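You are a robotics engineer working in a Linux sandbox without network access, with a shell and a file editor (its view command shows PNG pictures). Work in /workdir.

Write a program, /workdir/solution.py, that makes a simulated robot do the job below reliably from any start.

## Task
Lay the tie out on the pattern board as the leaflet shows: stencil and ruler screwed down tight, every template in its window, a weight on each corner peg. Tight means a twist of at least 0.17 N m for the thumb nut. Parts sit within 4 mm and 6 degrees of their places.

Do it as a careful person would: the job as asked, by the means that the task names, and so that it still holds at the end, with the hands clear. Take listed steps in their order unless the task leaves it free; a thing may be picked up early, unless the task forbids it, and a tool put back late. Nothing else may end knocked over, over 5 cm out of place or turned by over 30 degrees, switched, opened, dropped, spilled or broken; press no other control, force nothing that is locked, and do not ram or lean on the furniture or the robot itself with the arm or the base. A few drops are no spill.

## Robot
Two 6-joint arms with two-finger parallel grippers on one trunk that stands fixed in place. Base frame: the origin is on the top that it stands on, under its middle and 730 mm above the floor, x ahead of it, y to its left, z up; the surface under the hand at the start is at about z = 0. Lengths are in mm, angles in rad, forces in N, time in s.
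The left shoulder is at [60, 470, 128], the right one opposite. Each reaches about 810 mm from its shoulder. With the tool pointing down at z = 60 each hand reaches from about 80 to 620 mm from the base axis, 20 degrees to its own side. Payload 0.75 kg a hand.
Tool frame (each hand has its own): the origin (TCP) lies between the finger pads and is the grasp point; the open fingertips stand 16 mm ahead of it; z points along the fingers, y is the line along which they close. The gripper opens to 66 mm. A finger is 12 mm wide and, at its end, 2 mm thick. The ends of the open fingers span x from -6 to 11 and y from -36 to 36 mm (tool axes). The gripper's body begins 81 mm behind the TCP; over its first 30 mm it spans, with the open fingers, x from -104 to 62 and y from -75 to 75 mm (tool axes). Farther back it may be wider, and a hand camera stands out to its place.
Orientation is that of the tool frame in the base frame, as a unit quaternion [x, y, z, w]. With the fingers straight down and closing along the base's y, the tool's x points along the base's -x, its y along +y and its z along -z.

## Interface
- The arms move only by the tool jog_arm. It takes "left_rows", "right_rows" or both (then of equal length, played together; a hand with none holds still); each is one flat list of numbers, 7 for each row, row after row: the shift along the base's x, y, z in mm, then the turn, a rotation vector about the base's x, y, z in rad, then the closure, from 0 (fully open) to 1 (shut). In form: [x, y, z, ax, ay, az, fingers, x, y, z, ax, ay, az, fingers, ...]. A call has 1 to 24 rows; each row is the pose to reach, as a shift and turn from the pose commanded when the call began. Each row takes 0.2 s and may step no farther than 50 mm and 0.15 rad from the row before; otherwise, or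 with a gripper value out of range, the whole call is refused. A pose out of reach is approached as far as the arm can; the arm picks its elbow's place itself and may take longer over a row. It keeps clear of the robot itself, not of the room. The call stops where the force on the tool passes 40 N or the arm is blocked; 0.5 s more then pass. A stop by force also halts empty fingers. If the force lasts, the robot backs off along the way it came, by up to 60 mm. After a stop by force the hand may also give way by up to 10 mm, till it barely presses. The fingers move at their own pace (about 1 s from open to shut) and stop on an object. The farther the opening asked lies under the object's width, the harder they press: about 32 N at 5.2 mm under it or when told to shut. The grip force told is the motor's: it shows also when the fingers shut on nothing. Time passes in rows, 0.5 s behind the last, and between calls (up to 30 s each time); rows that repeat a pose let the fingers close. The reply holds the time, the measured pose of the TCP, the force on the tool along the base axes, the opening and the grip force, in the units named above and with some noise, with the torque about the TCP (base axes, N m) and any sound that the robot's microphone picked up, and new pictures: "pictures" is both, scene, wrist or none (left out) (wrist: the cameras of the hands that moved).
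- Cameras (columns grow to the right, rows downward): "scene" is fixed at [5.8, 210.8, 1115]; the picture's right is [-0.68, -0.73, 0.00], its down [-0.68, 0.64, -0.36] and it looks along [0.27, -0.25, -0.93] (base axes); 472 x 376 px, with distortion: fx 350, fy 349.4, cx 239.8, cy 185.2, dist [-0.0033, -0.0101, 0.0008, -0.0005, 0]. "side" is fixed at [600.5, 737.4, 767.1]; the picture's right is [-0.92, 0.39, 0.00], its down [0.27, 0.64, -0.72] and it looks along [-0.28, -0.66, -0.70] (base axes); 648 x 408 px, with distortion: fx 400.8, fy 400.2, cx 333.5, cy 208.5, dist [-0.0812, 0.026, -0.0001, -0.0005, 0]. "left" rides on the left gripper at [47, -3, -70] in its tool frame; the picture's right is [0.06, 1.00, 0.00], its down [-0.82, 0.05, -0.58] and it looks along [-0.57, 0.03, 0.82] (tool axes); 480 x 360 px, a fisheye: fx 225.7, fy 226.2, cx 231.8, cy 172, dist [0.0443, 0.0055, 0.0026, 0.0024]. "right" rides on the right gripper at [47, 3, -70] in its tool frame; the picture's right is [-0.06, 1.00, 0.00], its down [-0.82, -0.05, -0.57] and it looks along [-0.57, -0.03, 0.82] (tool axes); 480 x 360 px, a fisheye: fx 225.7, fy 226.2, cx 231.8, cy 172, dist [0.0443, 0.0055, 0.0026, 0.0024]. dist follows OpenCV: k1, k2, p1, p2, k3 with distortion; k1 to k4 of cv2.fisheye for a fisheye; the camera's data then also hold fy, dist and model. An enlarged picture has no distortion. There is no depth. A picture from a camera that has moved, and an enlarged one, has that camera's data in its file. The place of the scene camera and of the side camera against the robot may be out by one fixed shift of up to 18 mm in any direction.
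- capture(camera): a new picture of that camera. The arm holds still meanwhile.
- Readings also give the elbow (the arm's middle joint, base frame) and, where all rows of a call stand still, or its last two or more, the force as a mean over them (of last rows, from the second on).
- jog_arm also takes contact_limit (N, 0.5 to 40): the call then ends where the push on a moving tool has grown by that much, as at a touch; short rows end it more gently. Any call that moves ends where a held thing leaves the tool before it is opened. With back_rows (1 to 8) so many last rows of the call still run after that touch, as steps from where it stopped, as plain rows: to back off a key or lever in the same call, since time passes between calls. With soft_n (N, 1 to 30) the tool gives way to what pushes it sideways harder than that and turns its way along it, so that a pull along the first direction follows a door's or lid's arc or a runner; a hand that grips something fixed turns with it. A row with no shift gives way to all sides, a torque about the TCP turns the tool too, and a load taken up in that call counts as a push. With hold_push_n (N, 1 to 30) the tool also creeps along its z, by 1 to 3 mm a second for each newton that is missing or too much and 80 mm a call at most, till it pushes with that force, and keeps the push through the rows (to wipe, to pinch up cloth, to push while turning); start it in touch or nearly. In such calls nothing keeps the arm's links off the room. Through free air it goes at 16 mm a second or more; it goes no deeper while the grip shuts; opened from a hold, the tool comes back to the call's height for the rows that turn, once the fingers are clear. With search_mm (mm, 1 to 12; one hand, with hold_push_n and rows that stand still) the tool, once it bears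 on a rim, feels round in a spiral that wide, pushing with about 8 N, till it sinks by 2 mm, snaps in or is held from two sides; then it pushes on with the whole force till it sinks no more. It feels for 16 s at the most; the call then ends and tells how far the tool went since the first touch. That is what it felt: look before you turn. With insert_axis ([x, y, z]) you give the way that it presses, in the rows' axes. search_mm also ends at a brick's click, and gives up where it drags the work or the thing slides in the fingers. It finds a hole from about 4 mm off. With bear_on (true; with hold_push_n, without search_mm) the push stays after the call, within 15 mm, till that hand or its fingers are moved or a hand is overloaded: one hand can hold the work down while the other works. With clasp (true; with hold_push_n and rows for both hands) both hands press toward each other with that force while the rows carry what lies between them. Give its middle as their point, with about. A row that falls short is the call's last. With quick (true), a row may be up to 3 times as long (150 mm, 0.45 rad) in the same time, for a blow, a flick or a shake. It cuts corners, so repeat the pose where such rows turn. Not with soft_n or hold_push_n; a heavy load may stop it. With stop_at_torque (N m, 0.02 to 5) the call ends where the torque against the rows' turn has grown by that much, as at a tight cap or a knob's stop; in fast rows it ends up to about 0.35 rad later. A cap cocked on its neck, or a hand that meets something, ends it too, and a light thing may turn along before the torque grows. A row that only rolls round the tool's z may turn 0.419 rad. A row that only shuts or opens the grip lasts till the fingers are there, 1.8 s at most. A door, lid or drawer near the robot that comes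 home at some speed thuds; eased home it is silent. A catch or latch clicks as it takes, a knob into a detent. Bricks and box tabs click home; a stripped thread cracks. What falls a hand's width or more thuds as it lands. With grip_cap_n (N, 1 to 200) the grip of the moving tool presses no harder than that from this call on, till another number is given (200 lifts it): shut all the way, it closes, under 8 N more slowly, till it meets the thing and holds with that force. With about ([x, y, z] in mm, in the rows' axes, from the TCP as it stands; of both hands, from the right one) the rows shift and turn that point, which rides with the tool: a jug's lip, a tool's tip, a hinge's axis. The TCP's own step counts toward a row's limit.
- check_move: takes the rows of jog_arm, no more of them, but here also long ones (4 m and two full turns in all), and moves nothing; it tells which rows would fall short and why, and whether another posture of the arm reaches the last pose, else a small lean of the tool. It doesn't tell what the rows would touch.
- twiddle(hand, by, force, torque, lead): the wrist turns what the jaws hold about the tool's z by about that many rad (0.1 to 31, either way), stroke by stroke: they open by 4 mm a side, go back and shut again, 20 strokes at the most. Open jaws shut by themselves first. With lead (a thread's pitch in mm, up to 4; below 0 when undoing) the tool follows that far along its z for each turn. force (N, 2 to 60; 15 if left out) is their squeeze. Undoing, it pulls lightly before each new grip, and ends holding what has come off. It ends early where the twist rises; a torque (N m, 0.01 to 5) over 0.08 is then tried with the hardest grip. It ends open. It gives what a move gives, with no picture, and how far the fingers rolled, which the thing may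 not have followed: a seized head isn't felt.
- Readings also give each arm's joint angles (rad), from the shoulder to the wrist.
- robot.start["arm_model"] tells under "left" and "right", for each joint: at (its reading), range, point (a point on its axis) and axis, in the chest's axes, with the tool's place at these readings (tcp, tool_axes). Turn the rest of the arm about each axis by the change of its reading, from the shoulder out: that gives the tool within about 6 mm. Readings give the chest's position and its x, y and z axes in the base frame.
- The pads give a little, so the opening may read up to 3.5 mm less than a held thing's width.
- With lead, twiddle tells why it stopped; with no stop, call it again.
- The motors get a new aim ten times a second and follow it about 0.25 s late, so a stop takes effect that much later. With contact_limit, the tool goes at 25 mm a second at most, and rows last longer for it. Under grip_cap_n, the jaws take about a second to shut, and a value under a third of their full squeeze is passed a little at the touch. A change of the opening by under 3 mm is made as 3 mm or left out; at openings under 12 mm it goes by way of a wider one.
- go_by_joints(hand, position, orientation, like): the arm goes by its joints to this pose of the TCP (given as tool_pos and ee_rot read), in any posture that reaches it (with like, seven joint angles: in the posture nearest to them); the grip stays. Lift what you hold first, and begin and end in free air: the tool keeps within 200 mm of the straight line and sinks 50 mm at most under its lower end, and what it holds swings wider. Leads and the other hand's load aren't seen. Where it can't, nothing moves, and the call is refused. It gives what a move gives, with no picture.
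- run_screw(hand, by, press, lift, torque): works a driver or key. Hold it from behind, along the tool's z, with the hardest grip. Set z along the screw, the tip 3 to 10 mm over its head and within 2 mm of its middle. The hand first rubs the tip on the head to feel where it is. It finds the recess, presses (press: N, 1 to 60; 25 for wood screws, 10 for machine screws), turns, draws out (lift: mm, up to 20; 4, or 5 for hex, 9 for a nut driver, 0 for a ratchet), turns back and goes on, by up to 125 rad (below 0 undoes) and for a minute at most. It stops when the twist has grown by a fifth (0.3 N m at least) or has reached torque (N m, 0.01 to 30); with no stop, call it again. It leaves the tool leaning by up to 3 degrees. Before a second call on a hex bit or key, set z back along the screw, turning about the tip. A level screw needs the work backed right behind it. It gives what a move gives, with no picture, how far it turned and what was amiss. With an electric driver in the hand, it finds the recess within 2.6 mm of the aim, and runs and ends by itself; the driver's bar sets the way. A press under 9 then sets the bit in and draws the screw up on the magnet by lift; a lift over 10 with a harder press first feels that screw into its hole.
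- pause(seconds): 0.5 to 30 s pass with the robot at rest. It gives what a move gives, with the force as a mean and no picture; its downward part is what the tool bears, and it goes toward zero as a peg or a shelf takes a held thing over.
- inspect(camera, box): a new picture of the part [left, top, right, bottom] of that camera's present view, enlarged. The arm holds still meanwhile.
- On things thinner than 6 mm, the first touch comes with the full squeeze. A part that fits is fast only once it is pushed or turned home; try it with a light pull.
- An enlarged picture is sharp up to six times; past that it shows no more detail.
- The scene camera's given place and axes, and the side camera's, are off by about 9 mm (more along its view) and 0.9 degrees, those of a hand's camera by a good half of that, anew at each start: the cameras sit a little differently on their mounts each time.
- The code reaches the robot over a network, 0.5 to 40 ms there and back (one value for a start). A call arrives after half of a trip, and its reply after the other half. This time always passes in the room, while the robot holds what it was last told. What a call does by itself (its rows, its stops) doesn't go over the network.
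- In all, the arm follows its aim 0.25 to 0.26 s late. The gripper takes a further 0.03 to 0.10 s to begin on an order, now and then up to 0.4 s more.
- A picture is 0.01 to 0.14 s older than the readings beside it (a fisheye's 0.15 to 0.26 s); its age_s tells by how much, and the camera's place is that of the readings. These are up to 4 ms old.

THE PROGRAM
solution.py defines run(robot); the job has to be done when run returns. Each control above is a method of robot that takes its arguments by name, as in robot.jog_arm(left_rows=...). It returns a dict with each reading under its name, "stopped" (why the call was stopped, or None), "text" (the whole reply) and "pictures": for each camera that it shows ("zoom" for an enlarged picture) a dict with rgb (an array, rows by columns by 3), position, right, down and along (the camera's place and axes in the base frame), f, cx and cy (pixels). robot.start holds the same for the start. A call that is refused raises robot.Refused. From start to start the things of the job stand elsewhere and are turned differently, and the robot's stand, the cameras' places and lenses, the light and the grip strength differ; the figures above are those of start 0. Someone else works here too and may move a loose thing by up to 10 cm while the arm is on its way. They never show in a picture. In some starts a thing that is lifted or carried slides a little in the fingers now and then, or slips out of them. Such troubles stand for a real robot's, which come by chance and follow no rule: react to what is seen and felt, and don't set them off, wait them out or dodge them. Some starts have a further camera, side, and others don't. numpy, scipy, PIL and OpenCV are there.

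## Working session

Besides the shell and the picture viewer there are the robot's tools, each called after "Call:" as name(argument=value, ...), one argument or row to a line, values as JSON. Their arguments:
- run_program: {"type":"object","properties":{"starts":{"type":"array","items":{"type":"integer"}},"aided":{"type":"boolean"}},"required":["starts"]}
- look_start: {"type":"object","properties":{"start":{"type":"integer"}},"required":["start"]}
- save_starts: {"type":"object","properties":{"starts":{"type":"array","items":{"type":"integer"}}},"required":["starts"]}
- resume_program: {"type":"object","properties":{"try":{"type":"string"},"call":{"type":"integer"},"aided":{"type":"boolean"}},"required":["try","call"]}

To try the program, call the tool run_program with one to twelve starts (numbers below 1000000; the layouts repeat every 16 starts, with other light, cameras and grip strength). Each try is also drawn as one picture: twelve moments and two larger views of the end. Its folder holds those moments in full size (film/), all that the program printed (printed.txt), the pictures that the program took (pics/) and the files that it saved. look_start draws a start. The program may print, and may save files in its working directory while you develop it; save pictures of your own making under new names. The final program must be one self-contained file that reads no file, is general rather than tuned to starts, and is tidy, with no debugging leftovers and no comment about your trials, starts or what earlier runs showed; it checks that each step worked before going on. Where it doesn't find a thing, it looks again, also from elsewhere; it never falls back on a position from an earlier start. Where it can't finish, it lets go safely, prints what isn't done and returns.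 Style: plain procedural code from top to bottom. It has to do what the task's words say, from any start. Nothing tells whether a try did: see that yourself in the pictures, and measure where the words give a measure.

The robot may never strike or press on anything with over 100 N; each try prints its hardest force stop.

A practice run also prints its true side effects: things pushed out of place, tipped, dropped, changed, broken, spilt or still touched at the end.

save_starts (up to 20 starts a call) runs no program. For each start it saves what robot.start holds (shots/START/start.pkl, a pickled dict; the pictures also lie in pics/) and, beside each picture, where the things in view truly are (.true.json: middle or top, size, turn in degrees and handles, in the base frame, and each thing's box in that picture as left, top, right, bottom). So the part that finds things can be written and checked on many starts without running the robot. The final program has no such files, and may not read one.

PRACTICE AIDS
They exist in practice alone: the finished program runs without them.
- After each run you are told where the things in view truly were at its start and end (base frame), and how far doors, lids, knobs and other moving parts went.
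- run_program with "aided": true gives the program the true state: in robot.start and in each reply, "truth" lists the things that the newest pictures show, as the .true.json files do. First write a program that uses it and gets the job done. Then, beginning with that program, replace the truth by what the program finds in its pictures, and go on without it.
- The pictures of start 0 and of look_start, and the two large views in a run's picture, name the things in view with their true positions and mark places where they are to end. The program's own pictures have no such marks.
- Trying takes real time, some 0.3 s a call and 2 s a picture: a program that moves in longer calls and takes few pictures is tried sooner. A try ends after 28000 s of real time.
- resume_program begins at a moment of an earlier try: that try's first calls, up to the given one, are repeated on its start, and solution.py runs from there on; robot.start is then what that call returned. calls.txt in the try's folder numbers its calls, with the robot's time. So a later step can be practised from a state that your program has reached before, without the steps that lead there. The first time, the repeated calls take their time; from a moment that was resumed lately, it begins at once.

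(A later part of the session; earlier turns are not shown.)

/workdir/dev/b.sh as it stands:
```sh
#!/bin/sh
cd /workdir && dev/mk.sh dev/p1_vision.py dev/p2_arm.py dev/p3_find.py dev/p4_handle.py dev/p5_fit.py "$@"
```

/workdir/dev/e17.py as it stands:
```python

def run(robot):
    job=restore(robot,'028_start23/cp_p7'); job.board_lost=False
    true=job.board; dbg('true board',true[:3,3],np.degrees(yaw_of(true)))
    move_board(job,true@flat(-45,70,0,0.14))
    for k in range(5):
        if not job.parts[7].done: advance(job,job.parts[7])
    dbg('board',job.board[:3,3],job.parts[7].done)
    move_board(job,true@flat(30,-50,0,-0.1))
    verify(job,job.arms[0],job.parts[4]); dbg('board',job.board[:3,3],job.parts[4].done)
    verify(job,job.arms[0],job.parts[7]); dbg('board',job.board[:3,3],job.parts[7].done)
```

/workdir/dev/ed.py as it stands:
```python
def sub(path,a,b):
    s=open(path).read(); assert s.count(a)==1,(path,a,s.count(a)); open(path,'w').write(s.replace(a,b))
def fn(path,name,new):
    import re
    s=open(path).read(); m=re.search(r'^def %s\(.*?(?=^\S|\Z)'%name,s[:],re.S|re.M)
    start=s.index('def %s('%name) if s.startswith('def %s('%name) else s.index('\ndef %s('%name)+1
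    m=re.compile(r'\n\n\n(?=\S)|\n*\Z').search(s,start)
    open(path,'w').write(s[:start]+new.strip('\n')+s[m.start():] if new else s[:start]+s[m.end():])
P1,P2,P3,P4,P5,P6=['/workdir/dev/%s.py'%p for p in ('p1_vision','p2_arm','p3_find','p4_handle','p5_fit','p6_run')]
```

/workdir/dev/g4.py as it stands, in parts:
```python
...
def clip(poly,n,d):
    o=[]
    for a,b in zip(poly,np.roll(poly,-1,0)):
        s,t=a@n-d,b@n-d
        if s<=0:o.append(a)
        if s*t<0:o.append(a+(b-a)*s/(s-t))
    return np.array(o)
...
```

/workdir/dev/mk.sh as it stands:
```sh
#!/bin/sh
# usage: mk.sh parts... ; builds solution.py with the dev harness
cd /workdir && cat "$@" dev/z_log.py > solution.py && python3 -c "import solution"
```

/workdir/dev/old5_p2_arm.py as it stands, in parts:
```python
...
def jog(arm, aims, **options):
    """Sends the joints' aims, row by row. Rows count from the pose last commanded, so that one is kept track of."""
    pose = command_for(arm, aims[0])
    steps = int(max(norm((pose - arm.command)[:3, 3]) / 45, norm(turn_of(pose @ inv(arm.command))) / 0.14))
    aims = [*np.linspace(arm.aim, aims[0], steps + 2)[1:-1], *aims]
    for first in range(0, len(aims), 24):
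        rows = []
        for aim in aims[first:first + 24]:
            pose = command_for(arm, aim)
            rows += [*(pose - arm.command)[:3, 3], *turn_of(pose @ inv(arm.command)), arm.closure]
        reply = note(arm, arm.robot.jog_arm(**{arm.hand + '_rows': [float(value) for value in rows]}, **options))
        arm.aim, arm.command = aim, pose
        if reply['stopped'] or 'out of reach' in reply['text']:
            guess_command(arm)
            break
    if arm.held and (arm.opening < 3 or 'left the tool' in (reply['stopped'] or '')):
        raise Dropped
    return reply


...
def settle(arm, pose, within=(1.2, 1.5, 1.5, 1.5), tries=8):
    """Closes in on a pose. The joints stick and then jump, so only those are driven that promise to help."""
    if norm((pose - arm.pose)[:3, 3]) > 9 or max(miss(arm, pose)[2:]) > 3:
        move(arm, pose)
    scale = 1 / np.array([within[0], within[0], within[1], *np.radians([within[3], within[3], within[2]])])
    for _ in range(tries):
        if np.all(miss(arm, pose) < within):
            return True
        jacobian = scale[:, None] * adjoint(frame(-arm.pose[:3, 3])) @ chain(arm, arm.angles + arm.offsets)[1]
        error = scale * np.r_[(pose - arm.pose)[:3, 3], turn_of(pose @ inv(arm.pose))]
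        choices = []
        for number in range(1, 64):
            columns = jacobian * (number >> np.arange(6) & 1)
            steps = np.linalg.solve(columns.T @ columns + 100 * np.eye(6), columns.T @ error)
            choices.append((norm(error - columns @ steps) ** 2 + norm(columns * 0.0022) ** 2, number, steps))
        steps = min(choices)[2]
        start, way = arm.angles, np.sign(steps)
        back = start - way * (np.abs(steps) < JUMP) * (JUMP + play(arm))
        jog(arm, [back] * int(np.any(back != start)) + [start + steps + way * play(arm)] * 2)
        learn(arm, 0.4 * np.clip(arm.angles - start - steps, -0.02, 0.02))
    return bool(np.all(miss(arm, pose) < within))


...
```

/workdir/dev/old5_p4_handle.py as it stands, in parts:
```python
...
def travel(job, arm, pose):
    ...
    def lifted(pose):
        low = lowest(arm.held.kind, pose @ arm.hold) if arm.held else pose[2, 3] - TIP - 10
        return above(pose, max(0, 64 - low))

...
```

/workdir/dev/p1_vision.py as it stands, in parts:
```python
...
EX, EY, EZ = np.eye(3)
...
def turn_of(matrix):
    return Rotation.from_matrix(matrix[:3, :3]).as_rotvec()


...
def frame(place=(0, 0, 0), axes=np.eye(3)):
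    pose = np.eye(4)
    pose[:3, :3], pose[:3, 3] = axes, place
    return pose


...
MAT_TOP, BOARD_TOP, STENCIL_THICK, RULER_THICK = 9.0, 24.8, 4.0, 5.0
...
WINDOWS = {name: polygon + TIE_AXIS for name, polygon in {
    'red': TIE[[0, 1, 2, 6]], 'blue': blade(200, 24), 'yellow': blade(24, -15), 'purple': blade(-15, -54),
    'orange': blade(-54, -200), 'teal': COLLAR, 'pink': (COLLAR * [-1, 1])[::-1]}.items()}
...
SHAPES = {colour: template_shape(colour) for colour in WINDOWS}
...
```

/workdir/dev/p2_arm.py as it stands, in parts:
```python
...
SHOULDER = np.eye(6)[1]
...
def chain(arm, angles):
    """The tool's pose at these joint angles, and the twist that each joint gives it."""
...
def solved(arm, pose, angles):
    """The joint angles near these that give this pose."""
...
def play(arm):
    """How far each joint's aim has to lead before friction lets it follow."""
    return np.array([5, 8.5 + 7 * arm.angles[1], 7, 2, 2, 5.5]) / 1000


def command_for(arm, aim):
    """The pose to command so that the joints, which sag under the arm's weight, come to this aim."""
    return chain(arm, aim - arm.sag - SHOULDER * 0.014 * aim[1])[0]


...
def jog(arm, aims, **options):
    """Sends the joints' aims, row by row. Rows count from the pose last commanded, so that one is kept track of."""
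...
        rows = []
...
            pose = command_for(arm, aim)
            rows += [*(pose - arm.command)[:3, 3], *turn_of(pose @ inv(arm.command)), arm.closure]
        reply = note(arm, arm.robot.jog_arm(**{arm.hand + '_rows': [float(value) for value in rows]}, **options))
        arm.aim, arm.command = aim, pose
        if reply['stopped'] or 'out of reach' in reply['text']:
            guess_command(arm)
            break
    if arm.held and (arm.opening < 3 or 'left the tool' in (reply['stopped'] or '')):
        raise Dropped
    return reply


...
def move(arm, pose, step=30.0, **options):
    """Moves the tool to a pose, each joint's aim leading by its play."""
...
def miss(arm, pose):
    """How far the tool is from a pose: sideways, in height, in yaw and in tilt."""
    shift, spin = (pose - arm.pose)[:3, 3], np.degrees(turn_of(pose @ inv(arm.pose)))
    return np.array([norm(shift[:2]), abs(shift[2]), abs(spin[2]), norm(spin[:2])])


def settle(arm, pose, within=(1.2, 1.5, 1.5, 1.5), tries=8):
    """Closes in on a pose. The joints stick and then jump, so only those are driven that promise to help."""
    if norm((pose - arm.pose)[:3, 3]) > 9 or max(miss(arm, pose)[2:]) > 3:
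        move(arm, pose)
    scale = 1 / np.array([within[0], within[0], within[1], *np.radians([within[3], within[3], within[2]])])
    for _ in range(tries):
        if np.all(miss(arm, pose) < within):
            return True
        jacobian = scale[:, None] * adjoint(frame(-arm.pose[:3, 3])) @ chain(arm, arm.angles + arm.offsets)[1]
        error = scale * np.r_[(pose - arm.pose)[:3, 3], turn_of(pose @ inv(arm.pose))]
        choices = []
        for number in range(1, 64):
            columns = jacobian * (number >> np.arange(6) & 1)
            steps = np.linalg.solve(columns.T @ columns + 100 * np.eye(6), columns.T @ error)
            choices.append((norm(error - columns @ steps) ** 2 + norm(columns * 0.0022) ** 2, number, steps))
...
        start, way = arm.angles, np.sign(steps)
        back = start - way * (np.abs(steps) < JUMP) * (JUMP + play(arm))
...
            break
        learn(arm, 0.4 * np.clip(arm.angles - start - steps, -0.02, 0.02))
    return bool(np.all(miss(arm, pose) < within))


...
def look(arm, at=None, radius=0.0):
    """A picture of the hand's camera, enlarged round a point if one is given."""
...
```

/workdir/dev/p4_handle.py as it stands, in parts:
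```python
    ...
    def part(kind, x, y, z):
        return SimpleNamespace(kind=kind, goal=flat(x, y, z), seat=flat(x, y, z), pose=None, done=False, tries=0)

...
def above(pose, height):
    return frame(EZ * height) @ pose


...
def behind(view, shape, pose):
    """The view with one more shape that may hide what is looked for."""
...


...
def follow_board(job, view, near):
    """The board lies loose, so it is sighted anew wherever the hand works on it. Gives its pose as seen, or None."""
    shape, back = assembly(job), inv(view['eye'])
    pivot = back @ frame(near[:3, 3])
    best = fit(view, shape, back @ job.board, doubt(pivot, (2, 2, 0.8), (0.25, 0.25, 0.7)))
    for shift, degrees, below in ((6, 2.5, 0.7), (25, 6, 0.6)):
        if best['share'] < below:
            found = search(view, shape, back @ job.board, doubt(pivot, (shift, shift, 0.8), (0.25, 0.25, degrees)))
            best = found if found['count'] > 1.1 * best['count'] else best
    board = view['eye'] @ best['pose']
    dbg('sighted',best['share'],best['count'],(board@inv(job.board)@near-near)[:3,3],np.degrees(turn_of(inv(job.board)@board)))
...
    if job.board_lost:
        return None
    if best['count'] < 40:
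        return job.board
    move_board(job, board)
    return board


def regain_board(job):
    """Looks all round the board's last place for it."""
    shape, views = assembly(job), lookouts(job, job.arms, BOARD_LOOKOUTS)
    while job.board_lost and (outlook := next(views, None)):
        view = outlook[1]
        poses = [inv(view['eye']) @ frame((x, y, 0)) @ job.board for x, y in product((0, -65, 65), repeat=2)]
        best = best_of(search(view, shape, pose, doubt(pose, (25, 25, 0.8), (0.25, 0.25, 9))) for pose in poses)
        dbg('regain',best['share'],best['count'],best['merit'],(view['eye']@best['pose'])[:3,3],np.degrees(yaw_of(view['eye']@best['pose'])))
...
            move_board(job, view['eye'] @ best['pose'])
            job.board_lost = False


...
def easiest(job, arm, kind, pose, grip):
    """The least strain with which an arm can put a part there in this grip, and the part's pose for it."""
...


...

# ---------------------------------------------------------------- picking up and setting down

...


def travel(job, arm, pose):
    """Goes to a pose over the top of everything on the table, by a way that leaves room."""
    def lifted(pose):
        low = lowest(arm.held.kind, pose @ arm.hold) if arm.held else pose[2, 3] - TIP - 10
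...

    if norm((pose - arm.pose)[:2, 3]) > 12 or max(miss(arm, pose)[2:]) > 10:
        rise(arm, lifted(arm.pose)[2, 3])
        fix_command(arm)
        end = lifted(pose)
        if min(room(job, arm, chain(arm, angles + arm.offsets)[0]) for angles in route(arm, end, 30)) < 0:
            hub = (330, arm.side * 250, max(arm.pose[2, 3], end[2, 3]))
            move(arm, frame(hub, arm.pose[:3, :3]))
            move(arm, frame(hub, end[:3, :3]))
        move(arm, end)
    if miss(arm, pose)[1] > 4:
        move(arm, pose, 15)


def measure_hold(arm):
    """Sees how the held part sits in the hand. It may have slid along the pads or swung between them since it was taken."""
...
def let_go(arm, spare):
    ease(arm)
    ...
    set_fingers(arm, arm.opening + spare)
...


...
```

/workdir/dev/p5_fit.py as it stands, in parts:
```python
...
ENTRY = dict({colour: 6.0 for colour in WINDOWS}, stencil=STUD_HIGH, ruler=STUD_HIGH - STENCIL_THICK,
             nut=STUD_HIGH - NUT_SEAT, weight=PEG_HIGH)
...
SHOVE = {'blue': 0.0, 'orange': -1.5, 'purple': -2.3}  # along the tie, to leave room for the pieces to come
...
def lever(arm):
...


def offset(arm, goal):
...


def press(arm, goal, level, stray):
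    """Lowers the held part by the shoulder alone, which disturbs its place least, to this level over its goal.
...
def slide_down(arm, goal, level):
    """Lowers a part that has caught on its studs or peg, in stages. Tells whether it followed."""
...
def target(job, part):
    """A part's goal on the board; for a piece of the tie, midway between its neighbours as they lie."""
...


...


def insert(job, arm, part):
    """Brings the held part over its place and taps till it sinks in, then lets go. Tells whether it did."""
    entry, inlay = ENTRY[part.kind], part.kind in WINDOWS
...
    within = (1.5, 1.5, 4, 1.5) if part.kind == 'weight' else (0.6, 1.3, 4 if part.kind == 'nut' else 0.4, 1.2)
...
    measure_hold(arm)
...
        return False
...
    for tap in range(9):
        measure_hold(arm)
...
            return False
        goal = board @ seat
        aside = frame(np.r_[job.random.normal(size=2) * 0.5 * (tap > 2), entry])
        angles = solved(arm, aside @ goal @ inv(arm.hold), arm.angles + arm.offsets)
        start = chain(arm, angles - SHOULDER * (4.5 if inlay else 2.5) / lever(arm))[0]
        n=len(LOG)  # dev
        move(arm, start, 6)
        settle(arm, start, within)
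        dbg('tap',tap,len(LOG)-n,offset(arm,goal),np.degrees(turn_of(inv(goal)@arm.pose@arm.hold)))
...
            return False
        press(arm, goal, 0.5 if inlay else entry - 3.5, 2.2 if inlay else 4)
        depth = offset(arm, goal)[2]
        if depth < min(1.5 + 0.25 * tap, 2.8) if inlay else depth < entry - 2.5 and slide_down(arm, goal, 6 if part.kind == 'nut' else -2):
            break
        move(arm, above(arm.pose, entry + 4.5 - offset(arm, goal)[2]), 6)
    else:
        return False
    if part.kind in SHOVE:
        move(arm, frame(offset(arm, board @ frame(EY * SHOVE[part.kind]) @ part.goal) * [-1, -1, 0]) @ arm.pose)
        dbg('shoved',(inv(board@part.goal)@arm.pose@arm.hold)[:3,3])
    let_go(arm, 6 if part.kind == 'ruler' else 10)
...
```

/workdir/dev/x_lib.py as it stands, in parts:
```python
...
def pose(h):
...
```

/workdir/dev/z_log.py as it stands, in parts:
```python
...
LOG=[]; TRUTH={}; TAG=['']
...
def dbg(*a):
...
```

```bash
cd /workdir/dev; python3 - <<'E'
from ed import *
sub(P2,"""    pose = command_for(arm, aims[0])
    steps = int(max(norm((pose - arm.command)[:3, 3]) / 45, norm(turn_of(pose @ inv(arm.command))) / 0.14))
    aims = [*np.linspace(arm.aim, aims[0], steps + 2)[1:-1], *aims]
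    for first in range(0, len(aims), 24):
        rows = []
        for aim in aims[first:first + 24]:
""","""    path = [arm.aim]
    for aim in aims:
        before, after = command_for(arm, path[-1]), command_for(arm, aim)
        most = 0.41 if len(path) > 1 and np.array_equal(aim[:5], path[-1][:5]) else 0.14
        steps = int(max(norm((after - before)[:3, 3]) / 45, norm(turn_of(after @ inv(before))) / most))
        path += [*np.linspace(path[-1], aim, steps + 2)[1:]]
    for first in range(1, len(path), 24):
        rows = []
        for aim in path[first:first + 24]:
""")
sub(P2,"""        jog(arm, [back] * int(np.any(back != start)) + [start + steps + way * play(arm)] * 2)
""","""        if jog(arm, [back] * int(np.any(back != start)) + [start + steps + way * play(arm)] * 2)['stopped']:
            break
""")
sub(P2,"        steps = min(choices)[2]\n","        steps = np.clip(min(choices)[2], -0.06, 0.06)\n")
sub(P4,"""    job.board_lost = best['share'] < 0.42
""","""    job.board_lost = best['share'] < (0.5 if norm((board @ inv(job.board) @ near - near)[:2, 3]) < 5 else 0.65)
""")
sub(P4,"((6, 2.5, 0.7), (25, 6, 0.5))","((6, 2.5, 0.7), (25, 6, 0.6))")
sub(P4,"if best['share'] > 0.55 and best['count'] > 100:","if best['share'] > 0.62 and best['count'] > 100:")
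fn(P5,'insert','''def sight_board(job, arm, goal):
    """Sights the board past the held part."""
    return follow_board(job, behind(look(arm), SHAPES[arm.held.kind], arm.pose @ arm.hold), goal)


def insert(job, arm, part):
    """Brings the held part over its place and taps till it sinks in, then lets go. Tells whether it did."""
    entry, inlay = ENTRY[part.kind], part.kind in WINDOWS
    seat = inv(job.board) @ easiest(job, arm, part.kind, job.board @ target(job, part), inv(arm.hold))[1]
    within = (1.5, 1.5, 4, 1.5) if part.kind == 'weight' else (0.6, 1.3, 4 if part.kind == 'nut' else 0.4, 1.2)
    travel(job, arm, above(job.board @ seat @ inv(arm.hold), CLEAR - BOARD_TOP - seat[2, 3]))
    measure_hold(arm)
    if sight_board(job, arm, job.board @ seat) is None:
        return False
    for tap in range(9):
        if tap == 0:
            travel(job, arm, above(job.board @ seat @ inv(arm.hold), entry + 12))
        measure_hold(arm)
        board = sight_board(job, arm, job.board @ seat)
        if board is None or norm(offset(arm, board @ seat)[:2]) > 12:
            return False
        goal = board @ seat
        aside = frame(np.r_[job.random.normal(size=2) * 0.5 * (tap > 2), entry])
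        angles = solved(arm, aside @ goal @ inv(arm.hold), arm.angles + arm.offsets)
        start = chain(arm, angles - SHOULDER * (4.5 if inlay else 2.5) / lever(arm))[0]
        n=len(LOG)  # dev
        move(arm, start, 6)
        settle(arm, start, within)
        dbg('tap',tap,len(LOG)-n,offset(arm,goal),np.degrees(turn_of(inv(goal)@arm.pose@arm.hold)))
        if miss(arm, start)[0] > 5:
            return False
        press(arm, goal, 0.5 if inlay else entry - 3.5, 2.2 if inlay else 4)
        depth = offset(arm, goal)[2]
        if depth < min(1.5 + 0.25 * tap, 2.8) if inlay else depth < entry - 2.5 and slide_down(arm, goal, 6 if part.kind == 'nut' else -2):
            break
        move(arm, above(arm.pose, entry + 4.5 - offset(arm, goal)[2]), 6)
    else:
        return False
    if part.kind in SHOVE:
        move(arm, frame(offset(arm, board @ frame(EY * SHOVE[part.kind]) @ part.goal) * [-1, -1, 0]) @ arm.pose)
        dbg('shoved',(inv(board@part.goal)@arm.pose@arm.hold)[:3,3])
    let_go(arm, 6 if part.kind == 'ruler' else 10)
    return True
''')
sub(P5,"""    for tap in range(9):
        if tap == 0:
            travel(job, arm, above(job.board @ seat @ inv(arm.hold), entry + 12))
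""","""    travel(job, arm, above(job.board @ seat @ inv(arm.hold), entry + 12))
    for tap in range(9):
""")
sub(P4,"return above(pose, max(0, 64 - low))","return above(pose, max(0, CLEAR - low))")
sub(P4,"def travel(job, arm, pose):","CLEAR = 64.0  # the height at which things pass over everything on the table\n\n\ndef travel(job, arm, pose):")
sub(P4,"picking up and setting down\n\n","picking up and setting down\n\n")
E
cd ..; dev/b.sh dev/e17.py
```

```text
(no output)
```

Call:
resume_program(
  try="028_start23",
  call=608,
)

```text
start 23: the program ran to its end; ended at 1009 s after 71 calls; force stops 0; side effects: none; picture: runs/030_start23/film.png
truly, at the start (base frame, mm): pattern board middle [395.0, 40.0, 28.0], turned -90.0 degrees; tie stencil middle [385.0, 412.0, 21.0], turned 14.0 degrees; guide ruler middle [230.0, 40.0, 20.0], turned -90.0 degrees; knot template middle [391.0, -286.0, 21.0], turned -70.0 degrees; upper blade template middle [469.0, -212.0, 21.0], turned -105.0 degrees; middle blade template middle [327.0, -411.0, 18.0], turned 121.0 degrees; lower blade template middle [311.0, -233.0, 21.0], turned -153.0 degrees; tip template middle [442.0, -369.0, 21.0], turned -85.0 degrees; collar template middle [489.0, -276.0, 21.0], turned 95.0 degrees; collar template middle [391.0, -215.0, 21.0], turned -75.0 degrees; pattern weight middle [228.0, 225.0, 20.0], turned -90.0 degrees; pattern weight middle [228.0, -145.0, 20.0], turned -90.0 degrees; pattern weight middle [228.0, -235.0, 20.0], turned -90.0 degrees; pattern weight middle [228.0, -325.0, 20.0], turned -90.0 degrees; thumb nut middle [120.0, 219.0, 8.0], turned 52.0 degrees; thumb nut middle [170.0, 353.0, 12.0], turned 85.0 degrees
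truly, at the end (base frame, mm): pattern board middle [394.0, 40.0, 28.0], turned -90.0 degrees; tie stencil middle [395.0, 41.0, 37.0], turned -90.0 degrees; guide ruler middle [332.0, 40.0, 31.0], turned -90.0 degrees; knot template middle [416.0, 122.0, 37.0], turned -91.0 degrees; upper blade template middle [418.0, 80.0, 37.0], turned -90.0 degrees; middle blade template middle [327.0, -412.0, 17.0], turned 119.0 degrees; lower blade template middle [419.0, 4.0, 37.0], turned -90.0 degrees; tip template middle [416.0, -32.0, 37.0], turned -90.0 degrees; collar template middle [489.0, -276.0, 21.0], turned 95.0 degrees; collar template middle [391.0, -215.0, 21.0], turned -75.0 degrees; pattern weight middle [228.0, 225.0, 20.0], turned -90.0 degrees; pattern weight middle [228.0, -145.0, 20.0], turned -90.0 degrees; pattern weight middle [228.0, -235.0, 20.0], turned -90.0 degrees; pattern weight middle [228.0, -325.0, 20.0], turned -90.0 degrees; thumb nut middle [331.0, 135.0, 41.0], turned 65.0 degrees; thumb nut middle [331.0, -55.0, 41.0], turned -119.0 degrees
[71] board [394.59  36.31  24.8 ] True
```

```bash
cd /workdir; grep -v press $(ls -d runs/*_start23 | tail -1)/dbg.txt | cut -c1-170
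```

```text
restored left 1.87
restored right 0.3
[0] true board [394.47  36.88  24.8 ] -0.59
[0] INSTALL purple right 2.76 False 14 21.77
[3] locate purple 1.0 177 0.41 [ 307.92 -236.46    8.88] [0.1  1.26 0.05] 0.66
[5] at grip [0.77 0.26 0.22 0.09]
[6] closed 13.0 [1.84 0.12 0.61 0.08]
[10] hold 0.87 109 0.43 [1.23 0.25 4.11] [ 0.52 -0.44  0.05]
[11] sighted 0.6 246 [ 39.85 -54.25  -0.43] [ 0.05  0.12 -8.38]
[14] hold 0.93 145 0.45 [3.1  0.04 6.35] [-0.29 -2.22 -0.57]
[16] set down [1.56 0.96 0.88]
[26] regain 0.84 501 0.53 [394.52  35.73  24.53] -0.61
[32] sighted 0.8 506 [-0.27  0.29 -0.88] [0.11 0.06 0.02]
[32] verify orange True 0.34 0.91 139 0.34 [ 0.61  1.03 -0.36] [-0.27 -0.06  0.27] 
[32] INSTALL purple right 1.57 False 14 11.46
[35] locate purple 0.99 192 0.43 [ 309.31 -235.62    8.86] [-0.12  0.17 -0.91] 0.75
[38] at grip [1.35 0.13 0.01 0.28]
[39] closed 13.0 [1.16 0.53 0.22 0.2 ]
[43] hold 1.0 124 0.45 [-0.03  0.4   0.61] [-0.39  0.11 -0.27]
[44] sighted 0.79 408 [ 0.58 -0.8  -0.85] [-0.   -0.02 -0.32]
[46] hold 0.93 130 0.41 [0.08 0.3  1.01] [-0.37 -0.41 -0.47]
[47] sighted 0.81 388 [-1.04  1.72 -0.15] [ 0.27 -0.    0.25]
[49] tap 0 2 [ 0.16  0.32 10.84] [0.4  0.16 0.06]
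[55] shoved [0.43 0.03 0.61]
[61] sighted 0.79 476 [ 0.52 -0.24 -0.36] [0.2  0.07 0.03]
[61] verify purple True 0.44 0.98 151 0.44 [-0.06 -0.19  0.73] [ 0.02 -0.19 -0.07] 
[63] sighted 0.8 489 [ 0.15  0.02 -0.41] [0.1  0.07 0.07]
[63] verify orange True 0.39 0.99 108 0.39 [-0.24 -0.44  1.15] [-0.23 -0.06 -0.11] 
[63] board [394.37  36.71  24.8 ] True
[69] sighted 0.75 452 [-33.26  52.21  -0.23] [-0.12 -0.01  5.72]
[69] verify blue True 0.92 1.0 28 0.92 [ 0.84 -1.58  0.05] [-0.03 -0.02  0.05] 
[69] board [394.75  36.19  24.8 ] True
[71] sighted 0.79 473 [-0.17  0.12 -0.16] [-0.13 -0.02 -0.01]
[71] verify purple True 0.33 0.97 154 0.33 [ 0.58 -0.76  0.54] [-0.71 -0.24  0.05] 
[71] board [394.59  36.31  24.8 ] True
```

```bash
cd /workdir; ls; ls dev; wc -l dev/p*.py; cat dev/b.sh
```

```text
dev
pics
runs
shots
solution.py
start0
v
b.sh
c1.py
dv.py
e1.py
e10.py
e11.py
e12.py
e13.py
e14.py
e15.py
e16.py
e17.py
e2.py
e3.py
e4.py
e5.py
e6.py
e7.py
e8.py
e9.py
ed.py
eng0.py
f1.py
g1.py
g2.pkl
g2.py
g3.py
g4.py
g5.py
g6.py
g7.py
holds.pkl
k1.py
k2.py
kin.pkl
mk.sh
mont.py
mounts.pkl
old2_p4.py
old3_p1.py
old3_p3.py
old3_p4.py
old3_p5.py
old4_p1_vision.py
old4_p2_arm.py
old4_p3_find.py
old4_p4_handle.py
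old4_p5_fit.py
old4_p6_run.py
old5_p1_vision.py
old5_p2_arm.py
old5_p3_find.py
old5_p4_handle.py
old5_p5_fit.py
old5_p6_run.py
old_p1.py
old_p2.py
old_p4.py
old_p5.py
p1_vision.py
p2_arm.py
p3_find.py
p4_handle.py
p5_fit.py
p6_run.py
rp.py
s1.py
s2.py
s3.py
s4.py
st.py
t0.py
t30.py
t31.py
t32.py
t33.py
t34.py
t35.py
t36.py
t40.py
t41.py
t42.py
t43.py
t44.py
t45.py
t46.py
t47.py
t48.py
t49.py
t50.py
t51.py
t52.py
t53.py
t54.py
t55.py
t56.py
t57.py
t58.py
t59.py
t60.py
t61.py
t62.py
t63.py
t64.py
t65.py
t66.py
t67.py
t68.py
t70.py
t71.py
t72.py
x_lib.py
z_log.py
  557 dev/p1_vision.py
  304 dev/p2_arm.py
  159 dev/p3_find.py
  374 dev/p4_handle.py
  303 dev/p5_fit.py
   52 dev/p6_run.py
 1749 total
#!/bin/sh
cd /workdir && dev/mk.sh dev/p1_vision.py dev/p2_arm.py dev/p3_find.py dev/p4_handle.py dev/p5_fit.py "$@"
```

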